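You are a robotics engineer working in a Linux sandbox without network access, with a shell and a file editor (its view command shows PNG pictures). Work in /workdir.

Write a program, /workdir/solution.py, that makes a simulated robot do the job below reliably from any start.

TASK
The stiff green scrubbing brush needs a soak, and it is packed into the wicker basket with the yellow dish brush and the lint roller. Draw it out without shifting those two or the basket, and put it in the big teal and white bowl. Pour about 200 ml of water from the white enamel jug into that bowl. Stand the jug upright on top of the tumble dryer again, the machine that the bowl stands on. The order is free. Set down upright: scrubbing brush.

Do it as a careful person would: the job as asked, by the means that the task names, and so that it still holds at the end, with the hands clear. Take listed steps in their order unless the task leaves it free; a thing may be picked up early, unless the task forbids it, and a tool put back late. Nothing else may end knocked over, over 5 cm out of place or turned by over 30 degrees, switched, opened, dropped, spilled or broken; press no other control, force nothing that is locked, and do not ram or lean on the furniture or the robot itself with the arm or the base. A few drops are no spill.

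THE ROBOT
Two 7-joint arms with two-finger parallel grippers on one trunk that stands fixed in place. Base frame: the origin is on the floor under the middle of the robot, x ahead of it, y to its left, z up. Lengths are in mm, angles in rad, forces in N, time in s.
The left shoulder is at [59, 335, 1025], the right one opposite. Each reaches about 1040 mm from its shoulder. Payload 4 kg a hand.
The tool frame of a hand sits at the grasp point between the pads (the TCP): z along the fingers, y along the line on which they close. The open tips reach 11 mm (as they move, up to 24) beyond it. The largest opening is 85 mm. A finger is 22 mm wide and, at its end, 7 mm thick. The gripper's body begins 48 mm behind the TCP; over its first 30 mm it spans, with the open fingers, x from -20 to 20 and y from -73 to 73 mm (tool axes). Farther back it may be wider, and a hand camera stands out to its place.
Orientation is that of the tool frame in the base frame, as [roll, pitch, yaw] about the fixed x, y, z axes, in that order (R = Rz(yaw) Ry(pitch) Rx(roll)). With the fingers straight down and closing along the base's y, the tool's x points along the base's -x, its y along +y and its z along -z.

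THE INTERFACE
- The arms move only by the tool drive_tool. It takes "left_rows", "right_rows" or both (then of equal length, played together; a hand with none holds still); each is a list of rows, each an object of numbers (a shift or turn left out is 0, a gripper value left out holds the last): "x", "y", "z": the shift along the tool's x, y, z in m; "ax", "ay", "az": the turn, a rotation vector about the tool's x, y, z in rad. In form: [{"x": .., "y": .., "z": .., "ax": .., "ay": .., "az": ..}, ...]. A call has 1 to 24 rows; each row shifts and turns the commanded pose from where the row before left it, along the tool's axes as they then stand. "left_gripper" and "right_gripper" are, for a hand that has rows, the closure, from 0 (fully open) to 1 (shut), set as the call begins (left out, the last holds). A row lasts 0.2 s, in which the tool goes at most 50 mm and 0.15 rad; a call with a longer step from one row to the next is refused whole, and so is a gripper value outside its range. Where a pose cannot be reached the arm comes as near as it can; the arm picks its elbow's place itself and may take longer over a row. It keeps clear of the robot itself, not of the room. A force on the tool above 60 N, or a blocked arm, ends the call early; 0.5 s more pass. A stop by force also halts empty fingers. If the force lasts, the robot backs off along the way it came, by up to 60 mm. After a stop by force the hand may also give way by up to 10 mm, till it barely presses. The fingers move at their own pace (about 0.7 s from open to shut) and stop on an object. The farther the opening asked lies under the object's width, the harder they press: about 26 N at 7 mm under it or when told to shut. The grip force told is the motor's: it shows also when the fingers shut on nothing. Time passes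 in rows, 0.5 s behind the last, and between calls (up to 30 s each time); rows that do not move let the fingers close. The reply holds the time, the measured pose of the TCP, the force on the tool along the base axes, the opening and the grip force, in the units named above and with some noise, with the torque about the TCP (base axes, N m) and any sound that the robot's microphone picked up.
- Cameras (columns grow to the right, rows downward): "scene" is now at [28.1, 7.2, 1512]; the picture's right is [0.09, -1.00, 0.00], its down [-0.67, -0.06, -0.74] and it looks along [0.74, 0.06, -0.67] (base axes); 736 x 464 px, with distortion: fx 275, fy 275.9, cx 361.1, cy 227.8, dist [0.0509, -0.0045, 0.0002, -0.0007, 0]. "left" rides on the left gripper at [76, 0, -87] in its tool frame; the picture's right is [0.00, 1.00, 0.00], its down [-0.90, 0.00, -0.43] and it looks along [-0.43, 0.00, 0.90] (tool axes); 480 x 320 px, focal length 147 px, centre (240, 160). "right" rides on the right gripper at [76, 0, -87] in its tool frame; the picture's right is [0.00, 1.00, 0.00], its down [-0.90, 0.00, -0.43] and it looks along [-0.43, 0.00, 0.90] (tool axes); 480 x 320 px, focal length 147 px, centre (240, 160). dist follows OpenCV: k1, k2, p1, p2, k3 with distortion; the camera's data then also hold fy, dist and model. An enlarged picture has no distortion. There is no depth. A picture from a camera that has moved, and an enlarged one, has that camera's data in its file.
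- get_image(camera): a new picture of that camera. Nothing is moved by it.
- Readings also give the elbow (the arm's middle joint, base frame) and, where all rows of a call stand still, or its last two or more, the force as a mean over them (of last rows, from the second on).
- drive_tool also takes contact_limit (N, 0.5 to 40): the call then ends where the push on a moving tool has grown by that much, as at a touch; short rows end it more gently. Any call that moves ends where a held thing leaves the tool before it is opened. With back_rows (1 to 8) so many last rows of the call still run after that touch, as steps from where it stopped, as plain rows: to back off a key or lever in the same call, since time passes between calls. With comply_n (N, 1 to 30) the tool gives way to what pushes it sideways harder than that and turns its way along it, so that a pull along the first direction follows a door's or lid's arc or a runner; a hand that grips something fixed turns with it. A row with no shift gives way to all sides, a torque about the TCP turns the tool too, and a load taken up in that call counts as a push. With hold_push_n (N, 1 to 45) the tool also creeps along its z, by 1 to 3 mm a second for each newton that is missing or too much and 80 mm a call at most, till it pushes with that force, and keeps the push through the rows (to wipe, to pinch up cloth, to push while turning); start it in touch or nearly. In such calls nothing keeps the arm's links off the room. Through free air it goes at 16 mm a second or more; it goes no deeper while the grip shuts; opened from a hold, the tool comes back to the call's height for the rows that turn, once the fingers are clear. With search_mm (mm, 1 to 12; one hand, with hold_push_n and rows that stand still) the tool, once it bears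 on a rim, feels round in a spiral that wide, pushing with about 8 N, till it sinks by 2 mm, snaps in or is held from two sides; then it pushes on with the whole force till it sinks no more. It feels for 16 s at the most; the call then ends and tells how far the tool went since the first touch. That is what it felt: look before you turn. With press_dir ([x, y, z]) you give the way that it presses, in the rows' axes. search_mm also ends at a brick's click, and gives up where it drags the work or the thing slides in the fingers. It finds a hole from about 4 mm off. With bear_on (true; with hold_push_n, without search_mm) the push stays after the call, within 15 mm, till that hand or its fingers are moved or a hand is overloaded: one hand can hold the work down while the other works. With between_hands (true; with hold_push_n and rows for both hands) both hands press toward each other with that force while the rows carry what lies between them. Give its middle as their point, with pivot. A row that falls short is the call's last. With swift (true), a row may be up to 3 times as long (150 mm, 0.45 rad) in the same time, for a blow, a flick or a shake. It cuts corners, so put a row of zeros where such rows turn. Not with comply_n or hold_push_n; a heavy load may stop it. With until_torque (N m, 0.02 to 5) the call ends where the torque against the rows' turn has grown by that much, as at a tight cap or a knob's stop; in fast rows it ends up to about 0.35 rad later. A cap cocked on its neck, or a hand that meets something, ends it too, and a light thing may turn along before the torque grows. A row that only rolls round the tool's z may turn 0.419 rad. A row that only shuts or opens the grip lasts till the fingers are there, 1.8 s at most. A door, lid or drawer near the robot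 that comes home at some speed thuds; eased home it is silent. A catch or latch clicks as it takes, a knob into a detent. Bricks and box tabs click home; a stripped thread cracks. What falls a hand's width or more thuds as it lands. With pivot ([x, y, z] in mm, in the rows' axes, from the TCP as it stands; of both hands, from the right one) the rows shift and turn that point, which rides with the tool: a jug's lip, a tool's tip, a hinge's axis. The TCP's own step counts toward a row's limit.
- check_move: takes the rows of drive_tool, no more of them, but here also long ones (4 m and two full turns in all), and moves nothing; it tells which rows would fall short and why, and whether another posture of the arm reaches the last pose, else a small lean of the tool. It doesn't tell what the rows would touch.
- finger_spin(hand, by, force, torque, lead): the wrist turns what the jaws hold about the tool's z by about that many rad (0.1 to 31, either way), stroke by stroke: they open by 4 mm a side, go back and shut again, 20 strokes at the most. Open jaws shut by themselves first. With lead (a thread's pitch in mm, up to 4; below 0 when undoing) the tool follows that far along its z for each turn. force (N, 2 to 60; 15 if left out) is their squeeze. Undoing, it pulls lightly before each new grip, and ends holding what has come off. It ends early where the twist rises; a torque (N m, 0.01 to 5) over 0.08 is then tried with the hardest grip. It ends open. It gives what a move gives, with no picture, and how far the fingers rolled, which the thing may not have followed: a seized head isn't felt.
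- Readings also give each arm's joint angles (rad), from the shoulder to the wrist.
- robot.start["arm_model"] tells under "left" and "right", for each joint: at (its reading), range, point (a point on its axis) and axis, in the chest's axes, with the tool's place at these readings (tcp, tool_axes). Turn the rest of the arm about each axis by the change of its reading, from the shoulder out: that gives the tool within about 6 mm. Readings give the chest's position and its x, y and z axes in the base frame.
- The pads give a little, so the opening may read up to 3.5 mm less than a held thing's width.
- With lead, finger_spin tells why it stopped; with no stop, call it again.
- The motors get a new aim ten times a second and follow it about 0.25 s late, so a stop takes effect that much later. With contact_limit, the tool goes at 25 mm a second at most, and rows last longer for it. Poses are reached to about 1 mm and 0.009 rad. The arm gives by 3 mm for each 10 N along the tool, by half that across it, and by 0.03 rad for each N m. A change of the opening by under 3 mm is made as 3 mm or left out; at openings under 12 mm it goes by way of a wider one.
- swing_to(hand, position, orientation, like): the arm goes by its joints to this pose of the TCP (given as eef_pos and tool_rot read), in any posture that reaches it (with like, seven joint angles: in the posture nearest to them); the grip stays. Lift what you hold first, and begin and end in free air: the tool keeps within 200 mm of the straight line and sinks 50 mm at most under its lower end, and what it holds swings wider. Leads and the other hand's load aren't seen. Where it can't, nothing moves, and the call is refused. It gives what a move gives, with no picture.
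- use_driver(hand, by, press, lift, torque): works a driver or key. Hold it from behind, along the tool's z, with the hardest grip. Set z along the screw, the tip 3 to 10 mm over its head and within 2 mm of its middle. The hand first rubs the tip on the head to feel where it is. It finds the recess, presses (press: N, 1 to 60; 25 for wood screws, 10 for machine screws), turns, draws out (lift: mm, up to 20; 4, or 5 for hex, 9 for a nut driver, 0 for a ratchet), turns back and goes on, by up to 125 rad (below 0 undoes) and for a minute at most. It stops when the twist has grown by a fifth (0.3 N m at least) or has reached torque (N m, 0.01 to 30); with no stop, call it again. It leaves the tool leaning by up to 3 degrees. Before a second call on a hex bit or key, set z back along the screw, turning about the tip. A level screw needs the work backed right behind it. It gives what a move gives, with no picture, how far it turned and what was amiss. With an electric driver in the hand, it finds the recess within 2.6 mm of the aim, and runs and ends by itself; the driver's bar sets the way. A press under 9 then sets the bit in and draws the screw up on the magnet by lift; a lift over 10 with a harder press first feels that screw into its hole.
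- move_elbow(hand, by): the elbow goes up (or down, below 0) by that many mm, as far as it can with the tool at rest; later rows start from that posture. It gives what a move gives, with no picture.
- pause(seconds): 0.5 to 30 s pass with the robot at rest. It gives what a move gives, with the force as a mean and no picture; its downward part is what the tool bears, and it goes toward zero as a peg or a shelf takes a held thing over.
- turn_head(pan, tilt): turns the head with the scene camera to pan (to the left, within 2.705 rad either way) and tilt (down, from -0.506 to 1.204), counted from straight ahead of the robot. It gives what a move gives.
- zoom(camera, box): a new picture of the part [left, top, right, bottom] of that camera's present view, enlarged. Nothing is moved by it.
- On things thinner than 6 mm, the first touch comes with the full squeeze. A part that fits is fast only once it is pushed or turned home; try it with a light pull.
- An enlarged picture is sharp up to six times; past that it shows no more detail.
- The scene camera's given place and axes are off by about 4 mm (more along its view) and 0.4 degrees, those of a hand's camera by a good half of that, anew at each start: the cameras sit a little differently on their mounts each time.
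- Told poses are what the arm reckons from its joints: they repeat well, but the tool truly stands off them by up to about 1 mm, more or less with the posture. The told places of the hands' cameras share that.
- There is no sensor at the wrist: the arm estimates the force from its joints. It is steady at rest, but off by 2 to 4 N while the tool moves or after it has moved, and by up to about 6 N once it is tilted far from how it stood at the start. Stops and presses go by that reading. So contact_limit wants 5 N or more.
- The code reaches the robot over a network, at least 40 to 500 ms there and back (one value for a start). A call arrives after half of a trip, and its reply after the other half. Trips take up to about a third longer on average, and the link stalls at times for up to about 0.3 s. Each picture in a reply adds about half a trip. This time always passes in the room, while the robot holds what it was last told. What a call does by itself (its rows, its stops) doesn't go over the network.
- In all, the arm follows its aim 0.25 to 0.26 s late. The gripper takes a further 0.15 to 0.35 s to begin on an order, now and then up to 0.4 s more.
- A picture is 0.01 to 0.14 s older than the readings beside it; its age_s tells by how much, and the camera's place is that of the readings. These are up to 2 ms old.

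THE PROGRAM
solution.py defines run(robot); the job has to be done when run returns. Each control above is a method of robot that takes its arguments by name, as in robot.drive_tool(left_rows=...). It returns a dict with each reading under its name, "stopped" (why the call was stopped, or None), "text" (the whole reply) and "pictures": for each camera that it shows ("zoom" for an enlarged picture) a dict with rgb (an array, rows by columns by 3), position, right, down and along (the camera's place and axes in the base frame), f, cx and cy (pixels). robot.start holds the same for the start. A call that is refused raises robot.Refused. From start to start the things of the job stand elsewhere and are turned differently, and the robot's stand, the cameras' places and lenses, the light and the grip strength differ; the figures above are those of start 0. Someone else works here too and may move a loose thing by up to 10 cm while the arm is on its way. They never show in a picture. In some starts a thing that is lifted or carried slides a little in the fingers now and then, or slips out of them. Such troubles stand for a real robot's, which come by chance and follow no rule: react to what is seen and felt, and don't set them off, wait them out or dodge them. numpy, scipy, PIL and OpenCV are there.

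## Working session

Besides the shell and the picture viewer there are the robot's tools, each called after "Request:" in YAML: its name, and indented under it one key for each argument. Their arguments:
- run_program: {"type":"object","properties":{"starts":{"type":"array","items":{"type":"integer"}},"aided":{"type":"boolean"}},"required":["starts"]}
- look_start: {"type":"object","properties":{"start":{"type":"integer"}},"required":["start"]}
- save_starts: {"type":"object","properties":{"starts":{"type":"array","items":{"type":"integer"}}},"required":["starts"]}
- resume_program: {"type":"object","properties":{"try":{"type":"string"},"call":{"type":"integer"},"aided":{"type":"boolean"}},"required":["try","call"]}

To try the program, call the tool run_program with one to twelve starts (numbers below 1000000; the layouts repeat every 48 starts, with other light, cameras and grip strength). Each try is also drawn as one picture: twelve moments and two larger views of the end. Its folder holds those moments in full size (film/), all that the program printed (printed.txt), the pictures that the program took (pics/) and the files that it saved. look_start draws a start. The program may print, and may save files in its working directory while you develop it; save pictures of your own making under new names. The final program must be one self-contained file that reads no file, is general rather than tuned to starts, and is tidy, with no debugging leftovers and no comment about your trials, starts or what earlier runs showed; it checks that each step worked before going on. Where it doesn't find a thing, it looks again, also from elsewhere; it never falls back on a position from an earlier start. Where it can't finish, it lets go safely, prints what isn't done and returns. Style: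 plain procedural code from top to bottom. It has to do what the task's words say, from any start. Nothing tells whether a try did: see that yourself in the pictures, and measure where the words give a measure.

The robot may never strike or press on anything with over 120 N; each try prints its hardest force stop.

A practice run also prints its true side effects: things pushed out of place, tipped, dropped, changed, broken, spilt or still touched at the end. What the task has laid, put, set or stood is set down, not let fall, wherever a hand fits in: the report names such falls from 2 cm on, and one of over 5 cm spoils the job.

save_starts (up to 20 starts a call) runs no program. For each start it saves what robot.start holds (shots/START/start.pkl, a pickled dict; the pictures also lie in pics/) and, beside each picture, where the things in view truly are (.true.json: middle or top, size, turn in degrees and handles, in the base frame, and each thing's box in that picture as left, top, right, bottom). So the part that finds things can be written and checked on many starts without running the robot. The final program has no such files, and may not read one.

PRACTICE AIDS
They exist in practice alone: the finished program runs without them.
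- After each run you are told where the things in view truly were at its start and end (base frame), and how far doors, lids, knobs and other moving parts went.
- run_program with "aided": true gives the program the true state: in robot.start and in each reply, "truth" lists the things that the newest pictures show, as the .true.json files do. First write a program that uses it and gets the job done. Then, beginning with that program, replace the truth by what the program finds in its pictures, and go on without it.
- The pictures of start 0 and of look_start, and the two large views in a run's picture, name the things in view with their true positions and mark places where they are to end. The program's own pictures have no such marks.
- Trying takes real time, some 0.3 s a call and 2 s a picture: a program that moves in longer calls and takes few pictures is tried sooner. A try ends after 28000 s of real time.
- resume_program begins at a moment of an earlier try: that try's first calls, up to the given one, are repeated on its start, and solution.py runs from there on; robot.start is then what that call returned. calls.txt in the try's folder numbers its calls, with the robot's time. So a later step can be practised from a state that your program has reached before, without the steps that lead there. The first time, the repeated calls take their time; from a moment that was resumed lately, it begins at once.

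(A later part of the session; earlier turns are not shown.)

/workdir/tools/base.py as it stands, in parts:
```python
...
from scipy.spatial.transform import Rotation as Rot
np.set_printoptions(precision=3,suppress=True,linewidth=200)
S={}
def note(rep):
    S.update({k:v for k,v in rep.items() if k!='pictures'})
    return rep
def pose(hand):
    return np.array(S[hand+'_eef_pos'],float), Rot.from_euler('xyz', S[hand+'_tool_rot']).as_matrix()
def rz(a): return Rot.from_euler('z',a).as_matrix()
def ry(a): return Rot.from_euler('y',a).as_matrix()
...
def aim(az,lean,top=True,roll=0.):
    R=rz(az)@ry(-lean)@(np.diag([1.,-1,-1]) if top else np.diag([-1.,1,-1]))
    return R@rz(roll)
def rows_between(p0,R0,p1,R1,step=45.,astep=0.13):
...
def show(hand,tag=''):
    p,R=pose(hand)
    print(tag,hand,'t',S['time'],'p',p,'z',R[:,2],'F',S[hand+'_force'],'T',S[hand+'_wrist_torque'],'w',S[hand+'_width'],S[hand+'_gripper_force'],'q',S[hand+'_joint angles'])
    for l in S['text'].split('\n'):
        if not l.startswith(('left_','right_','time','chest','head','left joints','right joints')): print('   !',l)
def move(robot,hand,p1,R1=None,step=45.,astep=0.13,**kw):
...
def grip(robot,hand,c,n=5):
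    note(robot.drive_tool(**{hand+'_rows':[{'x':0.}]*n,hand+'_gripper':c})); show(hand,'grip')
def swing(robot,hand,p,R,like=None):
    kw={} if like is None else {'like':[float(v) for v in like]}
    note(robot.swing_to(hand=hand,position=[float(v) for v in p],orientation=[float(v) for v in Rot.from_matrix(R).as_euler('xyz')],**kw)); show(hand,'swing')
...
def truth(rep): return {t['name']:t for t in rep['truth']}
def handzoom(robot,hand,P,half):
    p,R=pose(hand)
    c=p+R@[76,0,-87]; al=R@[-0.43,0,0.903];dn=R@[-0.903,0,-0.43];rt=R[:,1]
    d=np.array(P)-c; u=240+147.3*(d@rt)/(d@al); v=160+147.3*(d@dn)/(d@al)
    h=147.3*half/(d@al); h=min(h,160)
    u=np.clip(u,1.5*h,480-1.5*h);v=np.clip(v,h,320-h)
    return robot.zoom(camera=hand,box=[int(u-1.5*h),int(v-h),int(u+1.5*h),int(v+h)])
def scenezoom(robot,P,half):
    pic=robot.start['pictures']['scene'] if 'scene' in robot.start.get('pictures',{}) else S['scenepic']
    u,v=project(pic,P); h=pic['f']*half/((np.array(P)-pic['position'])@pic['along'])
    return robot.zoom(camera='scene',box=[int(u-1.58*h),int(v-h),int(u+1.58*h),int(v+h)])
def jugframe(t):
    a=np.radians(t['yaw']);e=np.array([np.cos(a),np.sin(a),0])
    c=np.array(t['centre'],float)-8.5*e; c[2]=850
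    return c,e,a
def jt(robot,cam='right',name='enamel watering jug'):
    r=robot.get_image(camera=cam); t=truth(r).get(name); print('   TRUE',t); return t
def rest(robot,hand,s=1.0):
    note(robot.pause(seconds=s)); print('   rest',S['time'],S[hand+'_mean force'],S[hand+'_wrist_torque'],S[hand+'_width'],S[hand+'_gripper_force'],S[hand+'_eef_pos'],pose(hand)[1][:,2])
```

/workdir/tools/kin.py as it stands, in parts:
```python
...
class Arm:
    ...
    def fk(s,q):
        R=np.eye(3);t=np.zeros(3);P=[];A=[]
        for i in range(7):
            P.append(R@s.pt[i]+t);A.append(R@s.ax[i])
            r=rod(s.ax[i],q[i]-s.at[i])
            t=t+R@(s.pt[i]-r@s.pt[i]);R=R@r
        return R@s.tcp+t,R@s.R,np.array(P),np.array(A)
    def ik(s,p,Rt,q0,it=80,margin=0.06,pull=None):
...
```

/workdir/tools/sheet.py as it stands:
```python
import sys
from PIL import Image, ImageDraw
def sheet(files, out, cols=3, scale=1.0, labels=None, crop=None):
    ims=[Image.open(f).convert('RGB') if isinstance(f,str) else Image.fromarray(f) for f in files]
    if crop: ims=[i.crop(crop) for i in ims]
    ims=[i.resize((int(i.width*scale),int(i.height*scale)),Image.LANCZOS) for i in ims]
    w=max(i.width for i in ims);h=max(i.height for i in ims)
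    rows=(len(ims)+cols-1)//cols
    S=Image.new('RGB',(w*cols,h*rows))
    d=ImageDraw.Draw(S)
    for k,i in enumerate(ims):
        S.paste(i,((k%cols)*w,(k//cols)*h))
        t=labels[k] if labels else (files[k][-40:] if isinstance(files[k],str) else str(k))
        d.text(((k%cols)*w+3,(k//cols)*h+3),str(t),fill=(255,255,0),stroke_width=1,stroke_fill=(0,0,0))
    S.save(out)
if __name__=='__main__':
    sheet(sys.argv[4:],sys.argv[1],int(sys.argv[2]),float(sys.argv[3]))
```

Request:
run_program:
  starts: [7]
  aided: true

```text
start 7: the program crashed; ended at 0 s after 1 calls; force stops 0; side effects: none; picture: runs/004_start7/film.png
truly, at the start (base frame, mm): scrubbing brush middle [705.0, 130.0, 900.0], turned 0.0 degrees; teal mixing bowl middle [553.0, -171.0, 898.0], turned 13.0 degrees; enamel watering jug middle [764.0, -156.0, 925.0], turned -86.0 degrees; tumble dryer top top [745.0, 30.0, 850.0], turned -90.0 degrees; dish brush middle [708.0, 190.0, 878.0], turned 0.0 degrees; lint roller middle [708.0, 66.0, 884.0], turned 0.0 degrees; tumble dryer start button middle [454.0, -225.0, 760.0], slid to -0.0 (shut 0.0, open 2.0); tumble dryer power button middle [454.0, -120.0, 760.0], slid to -0.0 (shut 0.0, open 2.0); washing machine power button middle [474.0, 520.0, 760.0], slid to -0.0 (shut 0.0, open 2.0); washing machine program dial middle [466.0, 675.0, 776.0], turned to 0.0 degrees (shut 0.0, open 315.0); washing machine start button middle [474.0, 415.0, 760.0], slid to -0.0 (shut 0.0, open 2.0)
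truly, at the end (base frame, mm): scrubbing brush middle [705.0, 130.0, 900.0], turned 0.0 degrees; teal mixing bowl middle [553.0, -171.0, 898.0], turned 13.0 degrees; enamel watering jug middle [764.0, -156.0, 925.0], turned -86.0 degrees; tumble dryer top top [745.0, 30.0, 850.0], turned -90.0 degrees; dish brush middle [708.0, 190.0, 878.0], turned 0.0 degrees; lint roller middle [708.0, 66.0, 884.0], turned 0.0 degrees; tumble dryer start button middle [454.0, -225.0, 760.0], slid to -0.0 (shut 0.0, open 2.0); tumble dryer power button middle [454.0, -120.0, 760.0], slid to -0.0 (shut 0.0, open 2.0); washing machine power button middle [474.0, 520.0, 760.0], slid to -0.0 (shut 0.0, open 2.0); washing machine program dial middle [466.0, 675.0, 776.0], turned to 0.0 degrees (shut 0.0, open 315.0); washing machine start button middle [474.0, 415.0, 760.0], slid to -0.0 (shut 0.0, open 2.0)
truly, parts that move: tumble dryer start button slides from 0 (shut) to 2 (open) mm: -0 at the start, -0 to -0 on the way, -0 at the end; tumble dryer power button slides from 0 (shut) to 2 (open) mm: -0 at the start, -0 to -0 on the way, -0 at the end; washing machine power button slides from 0 (shut) to 2 (open) mm: -0 at the start, -0 to -0 on the way, -0 at the end; washing machine program dial turns from 0 (shut) to 315 (open) degrees: 0 at the start, 0 to 0 on the way, 0 at the end; washing machine start button slides from 0 (shut) to 2 (open) mm: -0 at the start, -0 to -0 on the way, -0 at the end
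Traceback (most recent call last):
  File "solution.py", line 72, in run
    swing(robot,'right',g+60*e+100*Z,aim(a+np.pi,1.2),like=[0.136, 1.07, 1.073, 1.527, 1.077, -1.951, -0.986])
    ~~~~~^^^^^^^^^^^^^^^^^^^^^^^^^^^^^^^^^^^^^^^^^^^^^^^^^^^^^^^^^^^^^^^^^^^^^^^^^^^^^^^^^^^^^^^^^^^^^^^^^^^^^
  File "solution.py", line 43, in swing
    note(robot.swing_to(hand=hand,position=[float(v) for v in p],orientation=[float(v) for v in Rot.from_matrix(R).as_euler('xyz')],**kw)); show(hand,'swing')
         ~~~~~~~~~~~~~~^^^^^^^^^^^^^^^^^^^^^^^^^^^^^^^^^^^^^^^^^^^^^^^^^^^^^^^^^^^^^^^^^^^^^^^^^^^^^^^^^^^^^^^^^^^^^^^^^^^^^^^^^^^^^^^^^^
Refused: it found no way there; nothing moved
```

```bash
cd /workdir; sed -n '3,$p' tools/kin.py >> tools/base.py; cat >> tools/base.py <<'E'
def best_q(robot,hand,p,R):
    a=Arm(S,hand); sg=1 if hand=='right' else -1
    sh=a.fk(np.zeros(7))[2][1]
    w=np.array(p)-309*R[:,2]-sh; az=np.arctan2(w[1],w[0])
    best=None
    for q5,q6 in ((0,1.0),(1.5,1.0),(-1.5,1.0),(0,-1.0)):
      for q7 in (-1.5,1.5):
        q,ok=a.ik(np.array(p,float),R,[sg*az,0.6,0,1.2,q5,q6,q7])
        if ok:
            cost=-a.fk(q)[2][3][2]/100+0.3*abs(q[4])+0.3*abs(q[6])+0.3*abs(q[2])
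            if best is None or cost<best[0]: best=(cost,q)
    return None if best is None else best[1]
def goto(robot,hand,p,R):
    q=best_q(robot,hand,p,R); print('plan',q)
    swing(robot,hand,p,R,q)
E
cat tools/base.py > solution.py; cat >> solution.py <<'E'
def run(robot):
    note(robot.start); T=truth(robot.start)
    c,e,a=jugframe(T['enamel watering jug']); Z=np.array([0,0,1.])
    if abs(np.degrees(a)+90)<20:
        R=aim(a+np.pi/2,1.15)
        g=c+82*e+112*Z-8*R[:,2]; op=0.62
    else:
        R=aim(a+np.pi,1.15)
        g=c+79*e+122*Z; op=0.5
    goto(robot,'right',g-70*R[:,2]+50*Z,R)
    grip(robot,'right',op,2)
    move(robot,'right',g-50*R[:,2],R)
    robot.get_image(camera='right')
    move(robot,'right',g,R,step=15)
    rest(robot,'right')
    grip(robot,'right',1.0,6)
    rest(robot,'right')
    jt(robot)
    move(robot,'right',g+30*Z,R,step=5)
    rest(robot,'right')
    jt(robot)
    rest(robot,'right',5)
    jt(robot)
    move(robot,'right',g+70*Z,R,step=5)
    rest(robot,'right',10)
    jt(robot)
    scenezoom(robot,c+120*Z+50*e,130)
E
```

```text
(no output)
```

Request:
run_program:
  starts: [7,8]
  aided: true

```text
start 7: the program ran to its end; ended at 42 s after 18 calls; force stops 0; side effects: watering jug is still touched; picture: runs/005_start7/film.png
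truly, at the start (base frame, mm): scrubbing brush middle [705.0, 130.0, 900.0], turned 0.0 degrees; teal mixing bowl middle [553.0, -171.0, 898.0], turned 13.0 degrees; enamel watering jug middle [764.0, -156.0, 925.0], turned -86.0 degrees; tumble dryer top top [745.0, 30.0, 850.0], turned -90.0 degrees; dish brush middle [708.0, 190.0, 878.0], turned 0.0 degrees; lint roller middle [708.0, 66.0, 884.0], turned 0.0 degrees; tumble dryer start button middle [454.0, -225.0, 760.0], slid to -0.0 (shut 0.0, open 2.0); tumble dryer power button middle [454.0, -120.0, 760.0], slid to -0.0 (shut 0.0, open 2.0); washing machine power button middle [474.0, 520.0, 760.0], slid to -0.0 (shut 0.0, open 2.0); washing machine program dial middle [466.0, 675.0, 776.0], turned to 0.0 degrees (shut 0.0, open 315.0); washing machine start button middle [474.0, 415.0, 760.0], slid to -0.0 (shut 0.0, open 2.0)
truly, at the end (base frame, mm): scrubbing brush middle [705.0, 130.0, 900.0], turned 0.0 degrees; teal mixing bowl middle [553.0, -171.0, 898.0], turned 13.0 degrees; enamel watering jug middle [769.0, -163.0, 995.0], turned -83.0 degrees; tumble dryer top top [745.0, 30.0, 850.0], turned -90.0 degrees; dish brush middle [708.0, 190.0, 878.0], turned 0.0 degrees; lint roller middle [708.0, 66.0, 884.0], turned 0.0 degrees; wicker basket middle [708.0, 130.0, 915.0], turned 0.0 degrees; tumble dryer start button middle [454.0, -225.0, 760.0], slid to -0.0 (shut 0.0, open 2.0); washing machine power button middle [474.0, 520.0, 760.0], slid to -0.0 (shut 0.0, open 2.0); tumble dryer cord middle [1007.0, 104.0, 1018.0]; washing machine program dial middle [466.0, 675.0, 776.0], turned to 0.0 degrees (shut 0.0, open 315.0); tumble dryer power button middle [454.0, -120.0, 760.0],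 slid to -0.0 (shut 0.0, open 2.0); washing machine start button middle [474.0, 415.0, 760.0], slid to -0.0 (shut 0.0, open 2.0)
truly, parts that move: tumble dryer start button slides from 0 (shut) to 2 (open) mm: -0 at the start, -0 to -0 on the way, -0 at the end; tumble dryer power button slides from 0 (shut) to 2 (open) mm: -0 at the start, -0 to -0 on the way, -0 at the end; washing machine power button slides from 0 (shut) to 2 (open) mm: -0 at the start, -0 to -0 on the way, -0 at the end; washing machine program dial turns from 0 (shut) to 315 (open) degrees: 0 at the start, 0 to 0 on the way, 0 at the end; washing machine start button slides from 0 (shut) to 2 (open) mm: -0 at the start, -0 to -0 on the way, -0 at the end; tumble dryer program dial turns from 0 (shut) to 315 (open) degrees: 0 at the start, 0 to 0 on the way, 0 at the end
plan [ 0.511  0.412  0.4    2.061 -0.001 -0.446 -0.171]
swing right t 8.7 p [ 697.7 -234.1 1044.1] z [ 0.912  0.068 -0.405] F [2.7, 0.4, 0.3] T [0.1, 0.29, -0.26] w 85.3 0.1 q [0.508, 0.412, 0.4, 2.065, 0.009, -0.456, -0.178]
grip right t 10.6 p [ 697.7 -234.2 1043.9] z [ 0.912  0.068 -0.405] F [2.7, 0.4, 0.3] T [0.11, 0.28, -0.25] w 32.4 0.1 q [0.508, 0.412, 0.4, 2.065, 0.009, -0.456, -0.178]
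move right t 11.6 p [ 717.3 -233.   985.8] z [ 0.911  0.06  -0.408] F [2.0, 0.5, -0.2] T [0.15, 0.04, 0.1] w 32.4 0.1 q [0.468, 0.571, 0.367, 2.056, -0.003, -0.597, -0.216]
move right t 13.2 p [ 761.3 -231.   965.3] z [ 0.91   0.066 -0.408] F [0.7, -2.0, 1.1] T [0.11, 0.04, 0.12] w 32.4 0.1 q [0.414, 0.674, 0.337, 1.923, 0.03, -0.572, -0.241]
   rest 14.8 [0.91, -2.38, 1.03] [0.12, 0.03, 0.13] 32.1 0.1 [761.0, -230.6, 964.8] [ 0.91   0.066 -0.409]
grip right t 17.1 p [ 760.8 -230.   964.4] z [ 0.91   0.066 -0.41 ] F [1.5, 1.8, 0.0] T [-0.06, 0.1, 0.08] w 10.5 32.5 q [0.417, 0.675, 0.337, 1.925, 0.028, -0.572, -0.237]
   rest 18.7 [1.39, 1.81, -0.02] [-0.08, 0.12, 0.05] 10.5 33.1 [760.8, -230.0, 964.4] [ 0.909  0.066 -0.411]
   TRUE {'name': 'enamel watering jug', 'centre': [768.0, -162.0, 925.0], 'size': [149.0, 100.0, 150.0], 'yaw': -83.0, 'tilt': 0, 'foot_top_z': [850.0, 1000.0]}
move right t 20.8 p [ 762.3 -229.9  996.3] z [ 0.91   0.061 -0.41 ] F [1.5, -0.2, -6.9] T [-0.33, 0.13, -0.16] w 10.5 33.0 q [0.424, 0.611, 0.34, 1.897, 0.028, -0.482, -0.232]
   rest 22.4 [1.5, -0.26, -7.01] [-0.32, 0.12, -0.15] 10.5 32.9 [762.2, -230.0, 995.4] [ 0.91   0.061 -0.411]
   TRUE {'name': 'enamel watering jug', 'centre': [770.0, -162.0, 956.0], 'size': [149.0, 100.0, 150.0], 'yaw': -83.0, 'tilt': 0, 'foot_top_z': [881.0, 1032.0]}
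   rest 28.2 [1.5, -0.27, -7.06] [-0.33, 0.12, -0.15] 10.5 33.4 [762.2, -230.0, 995.5] [ 0.909  0.062 -0.411]
   TRUE {'name': 'enamel watering jug', 'centre': [770.0, -162.0, 956.0], 'size': [149.0, 100.0, 150.0], 'yaw': -83.0, 'tilt': 0, 'foot_top_z': [881.0, 1032.0]}
move right t 30.6 p [ 761.5 -230.5 1035.5] z [ 0.909  0.062 -0.411] F [1.5, 0.6, -8.4] T [-0.48, -0.1, -0.08] w 10.5 32.4 q [0.428, 0.532, 0.344, 1.864, 0.042, -0.374, -0.22]
   rest 41.2 [1.42, 0.57, -8.47] [-0.49, -0.1, -0.08] 10.5 33.4 [761.4, -230.5, 1035.0] [ 0.91   0.061 -0.411]
   TRUE {'name': 'enamel watering jug', 'centre': [769.0, -163.0, 995.0], 'size': [149.0, 100.0, 150.0], 'yaw': -83.0, 'tilt': 0, 'foot_top_z': [920.0, 1071.0]}

start 8: the program ran to its end; ended at 41 s after 18 calls; force stops 0; side effects: watering jug tipped; watering jug is still touched; picture: runs/005_start8/film.png
truly, at the start (base frame, mm): scrubbing brush middle [747.0, 200.0, 900.0], turned 0.0 degrees; teal mixing bowl middle [624.0, -167.0, 898.0], turned 159.0 degrees; enamel watering jug middle [888.0, -127.0, 925.0], turned -162.0 degrees; tumble dryer top top [745.0, 30.0, 850.0], turned -90.0 degrees; dish brush middle [750.0, 260.0, 878.0], turned 0.0 degrees; lint roller middle [750.0, 136.0, 884.0], turned 0.0 degrees; tumble dryer start button middle [454.0, -225.0, 760.0], slid to -0.0 (shut 0.0, open 2.0); washing machine power button middle [474.0, 520.0, 760.0], slid to -0.0 (shut 0.0, open 2.0); washing machine program dial middle [466.0, 675.0, 776.0], turned to 0.0 degrees (shut 0.0, open 315.0); tumble dryer power button middle [454.0, -120.0, 760.0], slid to -0.0 (shut 0.0, open 2.0); washing machine start button middle [474.0, 415.0, 760.0], slid to -0.0 (shut 0.0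, open 2.0)
truly, at the end (base frame, mm): scrubbing brush middle [747.0, 200.0, 900.0], turned 0.0 degrees; teal mixing bowl middle [624.0, -167.0, 898.0], turned 159.0 degrees; enamel watering jug middle [844.0, -142.0, 973.0], turned -162.0 degrees; tumble dryer top top [745.0, 30.0, 850.0], turned -90.0 degrees; dish brush middle [750.0, 260.0, 878.0], turned 0.0 degrees; lint roller middle [750.0, 136.0, 884.0], turned 0.0 degrees; tumble dryer cord middle [1007.0, 104.0, 1018.0]; wicker basket middle [750.0, 200.0, 915.0], turned 0.0 degrees; tumble dryer plug middle [1024.0, 110.0, 1250.0], turned -90.0 degrees; washing machine power button middle [474.0, 520.0, 760.0], slid to -0.0 (shut 0.0, open 2.0); washing machine program dial middle [466.0, 675.0, 776.0], turned to 0.0 degrees (shut 0.0, open 315.0); washing machine start button middle [474.0, 415.0, 760.0], slid to -0.0 (shut 0.0, open 2.0)
truly, parts that move: tumble dryer start button slides from 0 (shut) to 2 (open) mm: -0 at the start, -0 to -0 on the way, -0 at the end; washing machine power button slides from 0 (shut) to 2 (open) mm: -0 at the start, -0 to -0 on the way, -0 at the end; washing machine program dial turns from 0 (shut) to 315 (open) degrees: 0 at the start, 0 to 0 on the way, 0 at the end; tumble dryer power button slides from 0 (shut) to 2 (open) mm: -0 at the start, -0 to -0 on the way, -0 at the end; washing machine start button slides from 0 (shut) to 2 (open) mm: -0 at the start, -0 to -0 on the way, -0 at the end; tumble dryer program dial turns from 0 (shut) to 315 (open) degrees: 0 at the start, 0 to 0 on the way, 0 at the end
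plan [-0.022  0.537 -0.276  1.797  0.103 -0.317  0.07 ]
swing right t 7.2 p [ 760.3 -168.4 1050.4] z [ 0.867  0.282 -0.41 ] F [1.3, 0.6, -1.9] T [0.33, -0.12, -0.08] w 85.0 0.1 q [-0.021, 0.538, -0.274, 1.794, 0.103, -0.314, 0.068]
grip right t 8.9 p [ 760.3 -168.3 1050.7] z [ 0.868  0.281 -0.408] F [1.2, 0.9, -1.9] T [0.31, -0.12, -0.13] w 43.3 0.1 q [-0.021, 0.538, -0.274, 1.794, 0.101, -0.314, 0.068]
move right t 9.9 p [ 777.3 -163.3  993.2] z [ 0.869  0.282 -0.407] F [2.5, -1.5, -1.4] T [0.38, -0.05, 0.38] w 43.3 0.1 q [0.012, 0.667, -0.239, 1.791, 0.096, -0.445, 0.093]
move right t 11.6 p [ 821.6 -148.6  970.8] z [ 0.868  0.281 -0.41 ] F [1.3, -0.7, -2.1] T [0.3, -0.26, 0.29] w 43.3 0.1 q [0.052, 0.777, -0.218, 1.634, 0.086, -0.398, 0.103]
   rest 13.3 [2.13, -1.66, -1.55] [0.37, -0.13, 0.45] 43.3 0.0 [820.8, -148.4, 970.9] [ 0.868  0.281 -0.408]
grip right t 15.7 p [ 820.8 -148.5  970.8] z [ 0.869  0.281 -0.408] F [1.7, -2.1, -1.5] T [0.34, -0.18, 0.47] w 9.0 25.0 q [0.052, 0.777, -0.216, 1.639, 0.084, -0.401, 0.103]
   rest 17.4 [1.89, -1.94, -1.51] [0.35, -0.16, 0.4] 9.0 24.9 [820.8, -148.4, 970.8] [ 0.869  0.281 -0.408]
   TRUE {'name': 'enamel watering jug', 'centre': [888.0, -127.0, 925.0], 'size': [149.0, 100.0, 150.0], 'yaw': -162.0, 'tilt': 0, 'foot_top_z': [850.0, 1000.0]}
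move right t 19.6 p [ 821.6 -149.2 1002.7] z [ 0.865  0.288 -0.41 ] F [2.2, 0.1, -7.4] T [0.36, -0.14, -0.13] w 9.0 24.6 q [0.033, 0.724, -0.239, 1.613, 0.101, -0.323, 0.094]
   rest 21.4 [2.05, -0.16, -6.11] [0.36, -0.2, -0.14] 9.0 25.1 [821.3, -149.1, 1002.6] [ 0.866  0.288 -0.408]
   TRUE {'name': 'enamel watering jug', 'centre': [871.0, -133.0, 940.0], 'size': [149.0, 100.0, 150.0], 'yaw': -162.0, 'tilt': 19, 'foot_top_z': [845.0, 1036.0]}
   rest 27.2 [1.96, -0.19, -5.35] [0.4, -0.22, -0.1] 9.0 25.0 [821.3, -149.1, 1002.6] [ 0.867  0.288 -0.407]
   TRUE {'name': 'enamel watering jug', 'centre': [871.0, -133.0, 940.0], 'size': [149.0, 100.0, 150.0], 'yaw': -162.0, 'tilt': 19, 'foot_top_z': [845.0, 1036.0]}
move right t 29.8 p [ 822.2 -148.8 1041. ] z [ 0.868  0.283 -0.408] F [2.6, -0.6, -9.1] T [0.33, -0.06, 0.13] w 9.0 24.9 q [0.037, 0.665, -0.239, 1.578, 0.086, -0.23, 0.084]
   rest 40.4 [2.37, -0.18, -8.63] [0.32, -0.02, 0.03] 9.0 25.1 [821.8, -148.9, 1041.0] [ 0.866  0.281 -0.413]
   TRUE {'name': 'enamel watering jug', 'centre': [844.0, -142.0, 973.0], 'size': [149.0, 100.0, 150.0], 'yaw': -162.0, 'tilt': 43, 'foot_top_z': [867.0, 1079.0]}
```

```bash
cd /workdir; P=runs/005_start7/pics; ls $P/*.png | tr '\n' ' '; python3 tools/sheet.py view/a.png 2 1.3 $(ls $P/*right.png | sed -n '2p;3p;6p') $P/*zoom.png
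```

```text
runs/005_start7/pics/000_left.png runs/005_start7/pics/000_right.png runs/005_start7/pics/000_scene.png runs/005_start7/pics/005_right.png runs/005_start7/pics/011_right.png runs/005_start7/pics/015_right.png runs/005_start7/pics/018_right.png runs/005_start7/pics/022_right.png runs/005_start7/pics/023_zoom.png 
```

View /workdir/view/a.png

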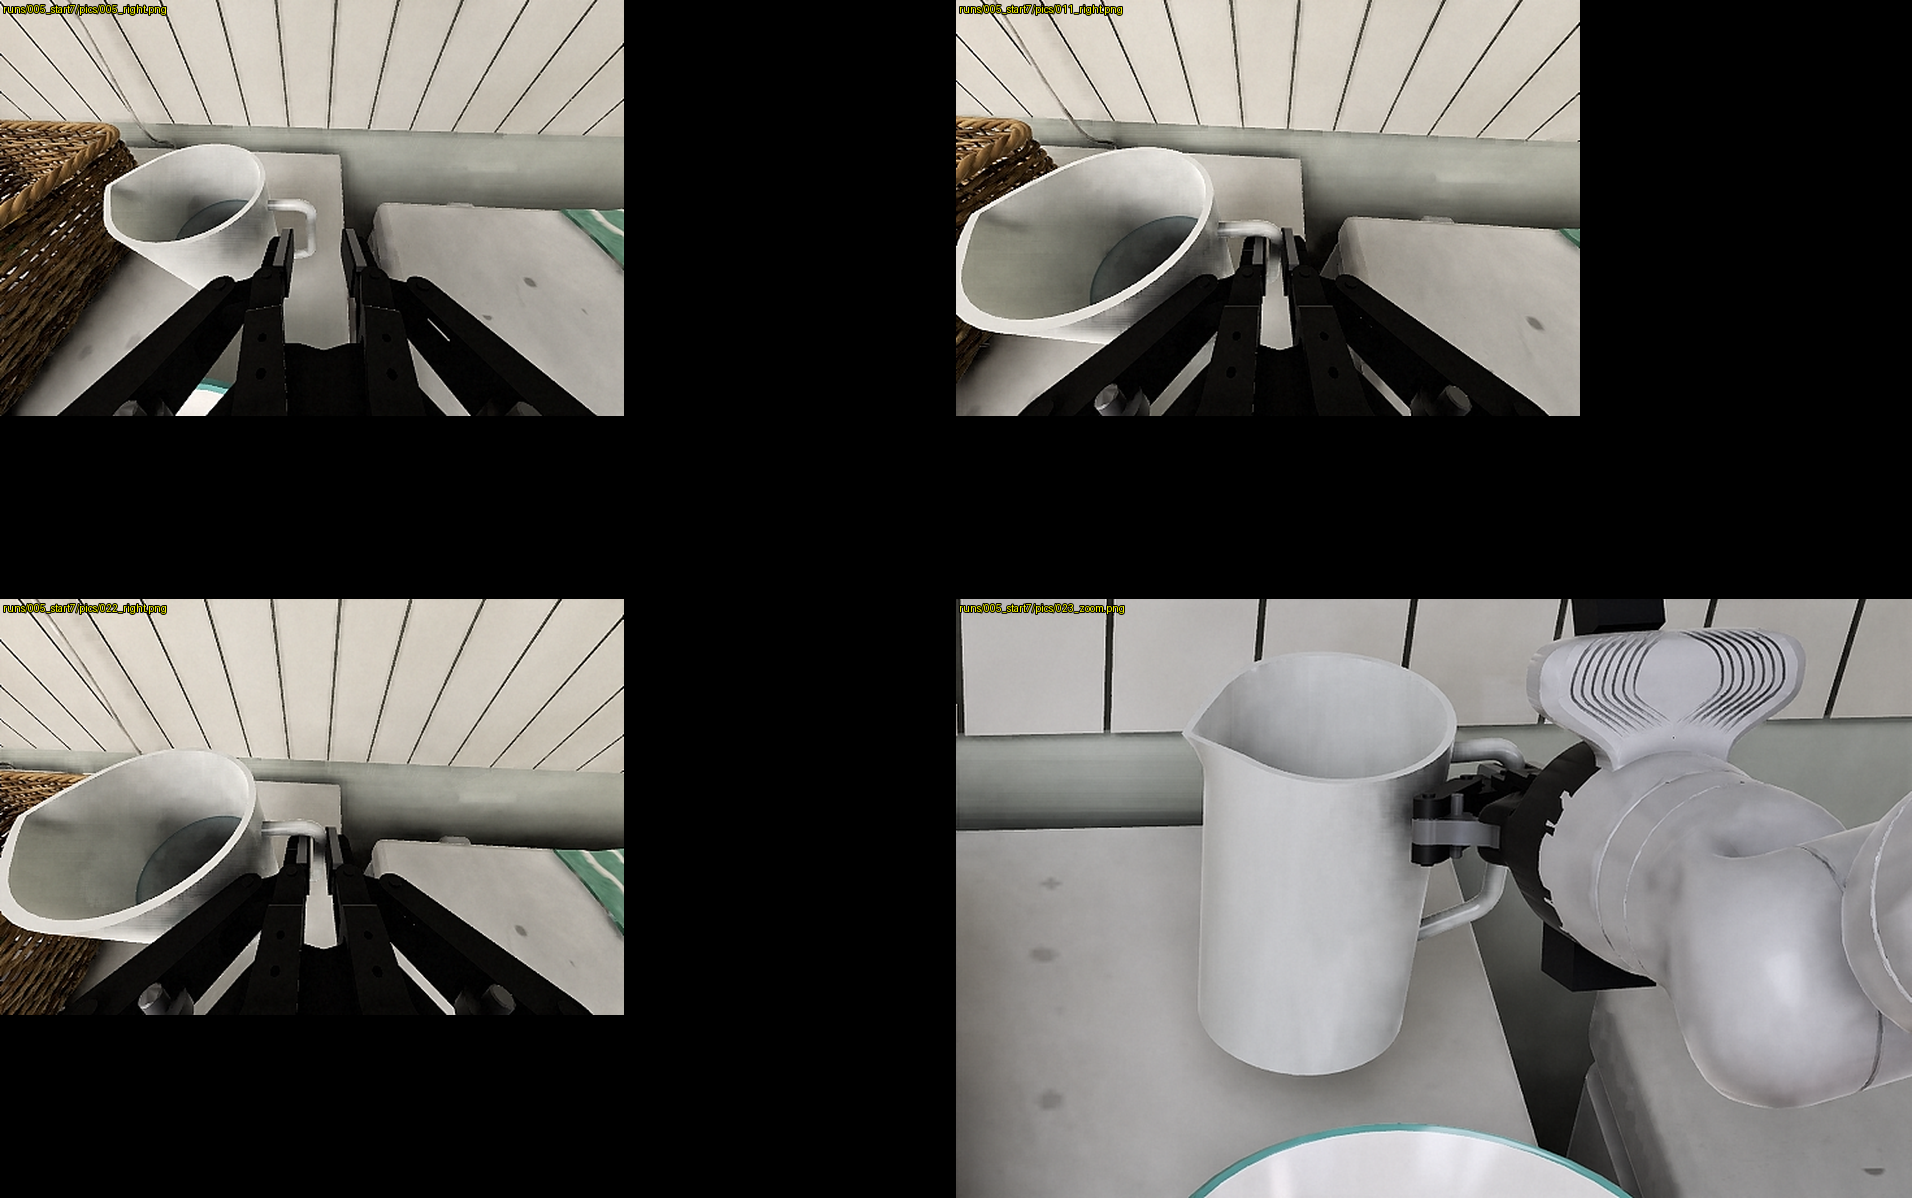

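```bash
cd /workdir; python3 - <<'E'
s=open('tools/base.py').read()
s=s.replace("-8.5*e","-14*e")
s=s.replace("np.set_printoptions(","LOG=open('log.txt','w',buffering=1)\ndef log(*a): print(*a,file=LOG)\nnp.set_printoptions(")
s=s.replace("    print(tag,hand","    log(tag,hand").replace("print('   !',l)","log('   !',l)").replace("print('   rest'","log('   rest'").replace("print('plan',q)","log('plan',q)").replace("print('   TRUE',t)","log('   TRUE',t)")
s+='''
def path(robot,hand,poses,**kw):
    p0,R0=pose(hand); rows=[]
    for p,R in poses:
        rows+=rows_between(p0,R0,p,R); p0,R0=p,R
    for i in range(0,len(rows),24):
        rep=note(robot.drive_tool(**{hand+'_rows':rows[i:i+24]},**kw))
        if rep['stopped']: print('STOP',rep['stopped']);break
    show(hand,'path')
'''
open('tools/base.py','w').write(s)
E
cat tools/base.py > solution.py; cat >> solution.py <<'E'
def run(robot):
    note(robot.start); T=truth(robot.start)
    c,e,a=jugframe(T['enamel watering jug']); Z=np.array([0,0,1.])
    w=np.array(T['teal mixing bowl']['centre'],float)
    R=aim(a+np.pi/2,1.0)
    g=c+84*e+103*Z-5*R[:,2]
    goto(robot,'right',g-70*R[:,2]+50*Z,R)
    grip(robot,'right',0.68,2)
    move(robot,'right',g-50*R[:,2],R)
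    move(robot,'right',g,R,step=10)
    jt(robot)
    grip(robot,'right',1.0,6)
    rest(robot,'right')
    jt(robot)
    move(robot,'right',g+30*Z,R,step=5)
    move(robot,'right',g+120*Z,R,step=15)
    rest(robot,'right')
    jt(robot)
    J0=rz(a); lip=np.array([-58,0,147.]); gl=J0.T@(g-c); Rl=J0.T@R
    h=np.radians(-45)
    def at(th):
        J=rz(h)@ry(-th)
        L=w+55*rz(h)[:,0]; L[2]=946+20+min(147*np.cos(th),55/max(np.tan(th),1e-3))
        return L+J@(gl-lip),J@Rl
    move(robot,'right',*at(0),step=20,astep=0.06)
    rest(robot,'right',2)
    jt(robot); robot.zoom(camera='right',box=[0,80,300,280])
    th=0
    for t1 in (40,50,55,60,63,66,69):
        path(robot,'right',[at(np.radians(t)) for t in np.linspace(th,t1,int((t1-th)/(3 if t1<45 else 1))+1)[1:]]); th=t1
        scenezoom(robot,w+[0,0,70],170)
        rest(robot,'right',2)
        jt(robot)
    path(robot,'right',[at(np.radians(t)) for t in np.linspace(th,0,20)[1:]])
    rest(robot,'right',2)
    jt(robot); robot.zoom(camera='right',box=[0,80,300,280]); scenezoom(robot,w+[0,0,70],170)
    move(robot,'right',g+120*Z,R,step=20,astep=0.06)
    move(robot,'right',g+10*Z,R,step=20)
    move(robot,'right',g,R,step=3)
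    grip(robot,'right',0.68,4)
    move(robot,'right',g-60*R[:,2],R,step=10)
    jt(robot)
    move(robot,'right',[w[0]+50,w[1],1080],aim(0.3,0.45))
    handzoom(robot,'right',w,130)
E
```

```text
(no output)
```

Request:
run_program:
  starts: [7]
  aided: true

```text
start 7: the program ran to its end; ended at 84 s after 57 calls; force stops 0; side effects: none; picture: runs/006_start7/film.png
truly, at the start (base frame, mm): scrubbing brush middle [705.0, 130.0, 900.0], turned 0.0 degrees; teal mixing bowl middle [553.0, -171.0, 898.0], turned 13.0 degrees; enamel watering jug middle [764.0, -156.0, 925.0], turned -86.0 degrees; tumble dryer top top [745.0, 30.0, 850.0], turned -90.0 degrees; dish brush middle [708.0, 190.0, 878.0], turned 0.0 degrees; lint roller middle [708.0, 66.0, 884.0], turned 0.0 degrees; tumble dryer start button middle [454.0, -225.0, 760.0], slid to -0.0 (shut 0.0, open 2.0); tumble dryer power button middle [454.0, -120.0, 760.0], slid to -0.0 (shut 0.0, open 2.0); washing machine power button middle [474.0, 520.0, 760.0], slid to -0.0 (shut 0.0, open 2.0); washing machine program dial middle [466.0, 675.0, 776.0], turned to 0.0 degrees (shut 0.0, open 315.0); washing machine start button middle [474.0, 415.0, 760.0], slid to -0.0 (shut 0.0, open 2.0)
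truly, at the end (base frame, mm): scrubbing brush middle [705.0, 130.0, 900.0], turned 0.0 degrees; teal mixing bowl middle [553.0, -171.0, 898.0], turned 13.0 degrees; enamel watering jug middle [774.0, -155.0, 925.0], turned -85.0 degrees; tumble dryer top top [745.0, 30.0, 850.0], turned -90.0 degrees; dish brush middle [708.0, 190.0, 878.0], turned 0.0 degrees; lint roller middle [708.0, 66.0, 884.0], turned 0.0 degrees; tumble dryer power button middle [454.0, -120.0, 760.0], slid to -0.0 (shut 0.0, open 2.0); tumble dryer start button middle [454.0, -225.0, 760.0], slid to -0.0 (shut 0.0, open 2.0); wicker basket middle [708.0, 130.0, 915.0], turned 0.0 degrees; tumble dryer program dial middle [446.0, 35.0, 776.0], turned to 0.0 degrees (shut 0.0, open 315.0); washing machine power button middle [474.0, 520.0, 760.0], slid to -0.0 (shut 0.0, open 2.0); washing machine program dial middle [466.0, 675.0, 776.0], turned to 0.0 degrees (shut 0.0, open 315.0); washing machine start button middle [474.0, 415.0, 760.0], slid to -0.0 (shut 0.0, open 2.0)
truly, parts that move: tumble dryer start button slides from 0 (shut) to 2 (open) mm: -0 at the start, -0 to -0 on the way, -0 at the end; tumble dryer power button slides from 0 (shut) to 2 (open) mm: -0 at the start, -0 to -0 on the way, -0 at the end; washing machine power button slides from 0 (shut) to 2 (open) mm: -0 at the start, -0 to -0 on the way, -0 at the end; washing machine program dial turns from 0 (shut) to 315 (open) degrees: 0 at the start, 0 to 0 on the way, 0 at the end; washing machine start button slides from 0 (shut) to 2 (open) mm: -0 at the start, -0 to -0 on the way, -0 at the end; tumble dryer program dial turns from 0 (shut) to 315 (open) degrees: 0 at the start, 0 to 0 on the way, 0 at the end
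```

```bash
cd /workdir; R=runs/006_start7; grep -E "TRUE|rest|!" $R/log.txt | sed -e "s/'name': 'enamel watering jug', //; s/'size': \[149.0, 100.0, 150.0\], //" | cut -c1-150; P=$R/pics; Zs=($(ls $P/*zoom.png)); python3 tools/sheet.py view/a.png 4 0.68 ${Zs[@]} $(ls $P/*right.png | sed -n '10p')
```

```text
   TRUE {'centre': [770.0, -154.0, 925.0], 'yaw': -82.0, 'tilt': 0, 'foot_top_z': [850.0, 1000.0]}
   rest 17.1 [1.2, 2.79, -0.63] [0.39, -0.25, 0.06] 8.9 32.9 [763.5, -224.7, 955.8] [ 0.839  0.063 -0.54 ]
   TRUE {'centre': [771.0, -157.0, 925.0], 'yaw': -82.0, 'tilt': 0, 'foot_top_z': [850.0, 1000.0]}
   rest 22.9 [1.54, -0.33, -8.31] [-0.44, 0.18, 0.0] 9.2 32.9 [764.6, -226.6, 1076.0] [ 0.841  0.056 -0.539]
   TRUE {'centre': [773.0, -159.0, 1043.0], 'yaw': -83.0, 'tilt': 2, 'foot_top_z': [965.0, 1121.0]}
   rest 28.7 [2.18, 0.11, -7.28] [-0.26, -0.38, 0.19] 9.2 33.1 [690.1, -313.3, 1072.0] [ 0.593  0.595 -0.542]
   TRUE {'centre': [652.0, -256.0, 1038.0], 'yaw': -43.0, 'tilt': 2, 'foot_top_z': [960.0, 1117.0]}
   rest 35.3 [2.06, 0.53, -7.81] [-0.04, -0.06, -0.07] 9.2 32.7 [684.3, -308.8, 1091.3] [ 0.84   0.35  -0.415]
   TRUE {'centre': [672.0, -277.0, 1023.0], 'yaw': -42.0, 'tilt': 41, 'foot_top_z': [917.0, 1129.0]}
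   rest 41.2 [2.19, 0.41, -7.2] [-0.09, 0.2, -0.07] 8.9 32.6 [675.8, -300.3, 1094.5] [ 0.888  0.302 -0.346]
   TRUE {'centre': [673.0, -278.0, 1022.0], 'yaw': -41.0, 'tilt': 51, 'foot_top_z': [916.0, 1128.0]}
   rest 45.7 [2.03, -0.74, -7.63] [0.03, -0.06, 0.05] 8.9 32.3 [669.9, -294.0, 1096.8] [ 0.907  0.283 -0.313]
   TRUE {'centre': [671.0, -276.0, 1023.0], 'yaw': -41.0, 'tilt': 56, 'foot_top_z': [918.0, 1128.0]}
   rest 50.4 [2.07, -0.23, -6.93] [0.12, 0.11, 0.01] 8.9 33.1 [664.9, -288.5, 1100.4] [ 0.927  0.264 -0.266]
   TRUE {'centre': [671.0, -275.0, 1026.0], 'yaw': -41.0, 'tilt': 61, 'foot_top_z': [923.0, 1129.0]}
   rest 54.6 [2.21, 0.16, -5.88] [0.03, 0.19, 0.07] 8.9 32.3 [660.4, -284.3, 1101.3] [ 0.935  0.252 -0.248]
   TRUE {'centre': [668.0, -273.0, 1027.0], 'yaw': -40.0, 'tilt': 64, 'foot_top_z': [925.0, 1128.0]}
   rest 58.7 [1.49, -0.78, -5.96] [0.05, 0.05, 0.21] 8.9 33.1 [656.2, -280.6, 1103.7] [ 0.945  0.243 -0.221]
   TRUE {'centre': [667.0, -272.0, 1029.0], 'yaw': -40.0, 'tilt': 67, 'foot_top_z': [929.0, 1128.0]}
   rest 62.9 [2.71, -0.05, -5.26] [0.22, 0.02, 0.1] 8.9 32.8 [652.8, -275.8, 1104.8] [ 0.952  0.239 -0.191]
   TRUE {'centre': [667.0, -270.0, 1030.0], 'yaw': -38.0, 'tilt': 70, 'foot_top_z': [933.0, 1127.0]}
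   rest 70.2 [3.42, -0.06, -4.54] [-0.28, 0.0, 0.33] 9.2 33.2 [688.7, -313.1, 1072.1] [ 0.59   0.598 -0.542]
   TRUE {'centre': [651.0, -256.0, 1040.0], 'yaw': -43.0, 'tilt': 1, 'foot_top_z': [962.0, 1117.0]}
   TRUE {'centre': [774.0, -155.0, 925.0], 'yaw': -85.0, 'tilt': 0, 'foot_top_z': [850.0, 1000.0]}
```

View /workdir/view/a.png

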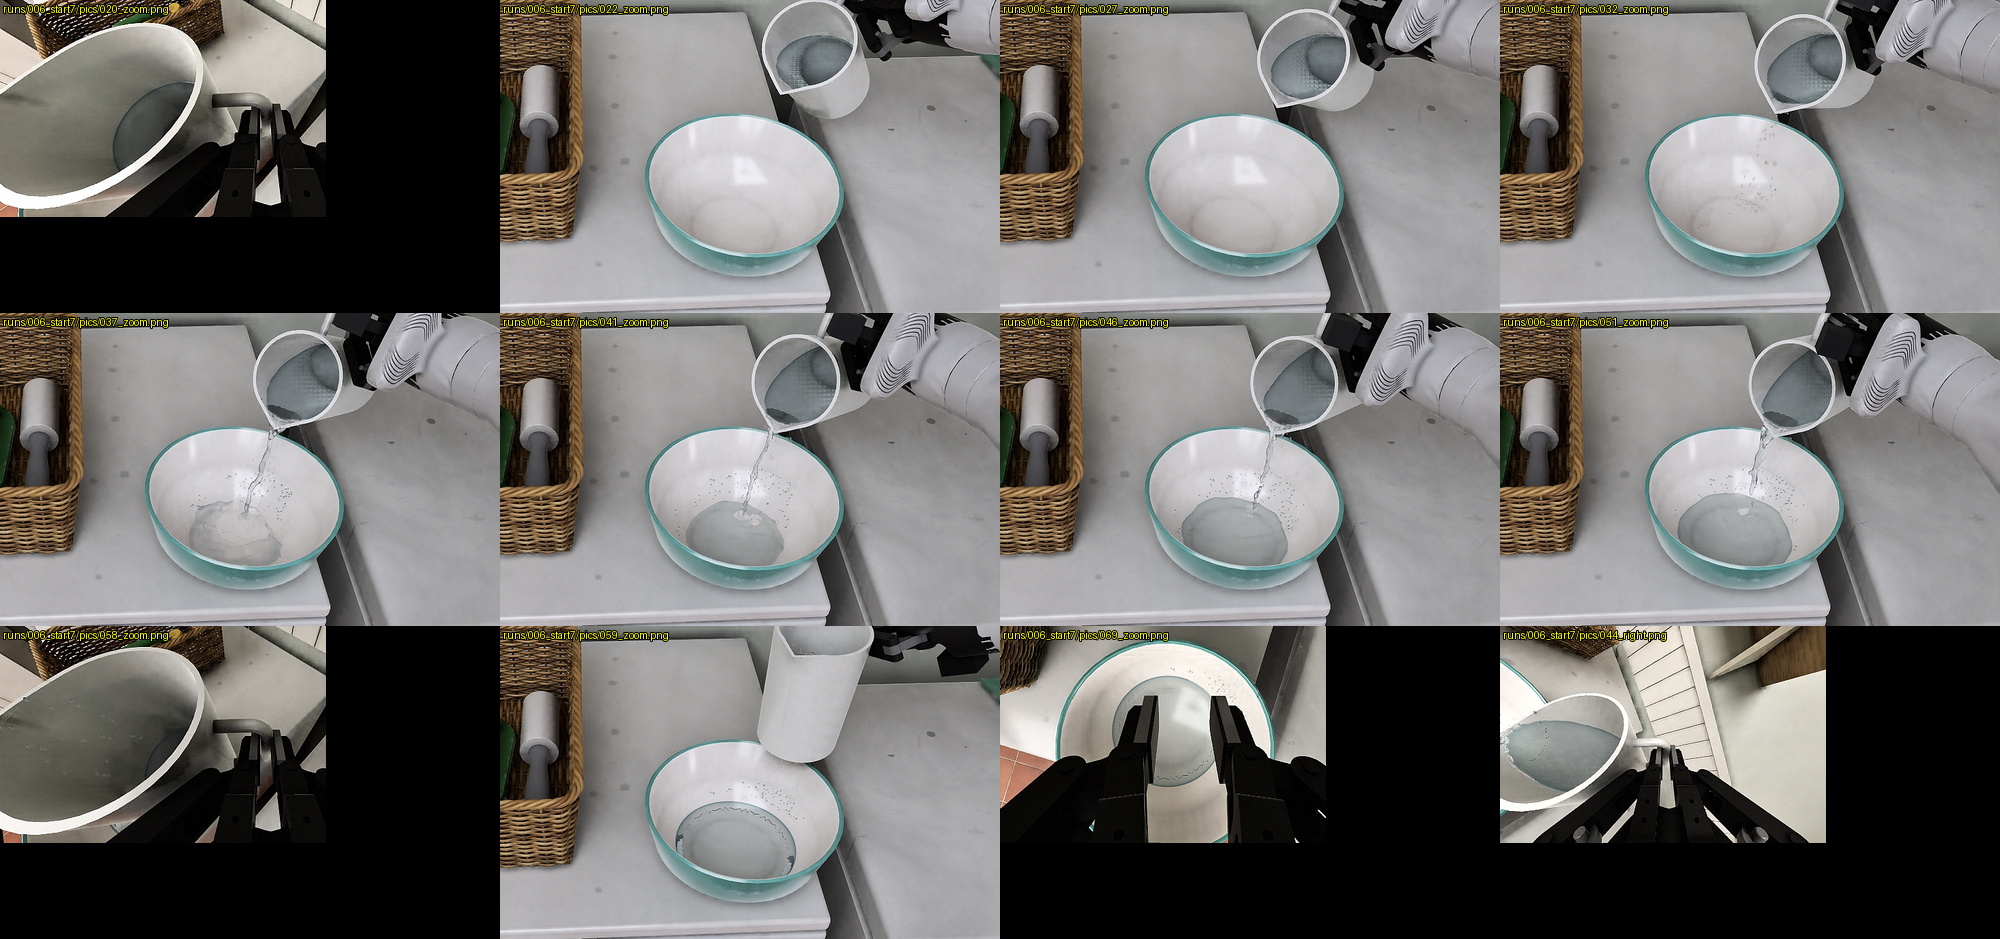

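```bash
cd /workdir; cat tools/base.py > solution.py; cat >> solution.py <<'E'
def run(robot):
    note(robot.start); T=truth(robot.start); Z=np.array([0,0,1.])
    b=np.array(T['scrubbing brush']['handles'][0],float); w=np.array(T['teal mixing bowl']['centre'],float)
    p=np.array([560,-60,1120.])
    R=aim(np.pi/2-0.1,np.pi/2,roll=-0.92)
    goto(robot,'right',p,R)
    for k,c in enumerate((0,0.68,0.9)):
        grip(robot,'right',c,5)
        scenezoom(robot,p-70*R[:,2],120); pickle.dump(pose('right'),open(f'pose{k}.pkl','wb'))
        robot.get_image(camera='right')
    R=R@rz(np.pi/2)
    move(robot,'right',p,R)
    scenezoom(robot,p-100*R[:,2],160); pickle.dump(pose('right'),open(f'pose3.pkl','wb'))
    move(robot,'right',[450,-450,1150],aim(0,0.6))
    R=aim(0,0.45)
    goto(robot,'left',b+[-10,0,120],R)
    grip(robot,'left',0.35,3)
    jt(robot,'left','scrubbing brush')
    g=b+[5,0,6]
    move(robot,'left',g,R,step=15)
    jt(robot,'left','scrubbing brush')
    grip(robot,'left',1,5)
    jt(robot,'left','scrubbing brush')
    move(robot,'left',g+30*Z,R,step=6)
    move(robot,'left',g+150*Z,R,step=20)
    jt(robot,'left','scrubbing brush')
    az=-0.7; R=aim(az,0.45); q=w+rz(az)@[-5,0,0]; q[2]=g[2]+150
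    move(robot,'left',q,R,step=30)
    scenezoom(robot,q-60*Z,130)
    jt(robot,'left','scrubbing brush')
    q[2]=g[2]+50
    move(robot,'left',q,R,step=20)
    q[2]=g[2]-10
    move(robot,'left',q,R,step=4,contact_limit=6)
    jt(robot,'left','scrubbing brush')
    grip(robot,'left',0.35,5)
    jt(robot,'left','scrubbing brush')
    move(robot,'left',q+150*Z,R,step=20)
    jt(robot,'left','scrubbing brush')
    scenezoom(robot,w,130)
E
```

```text
(no output)
```

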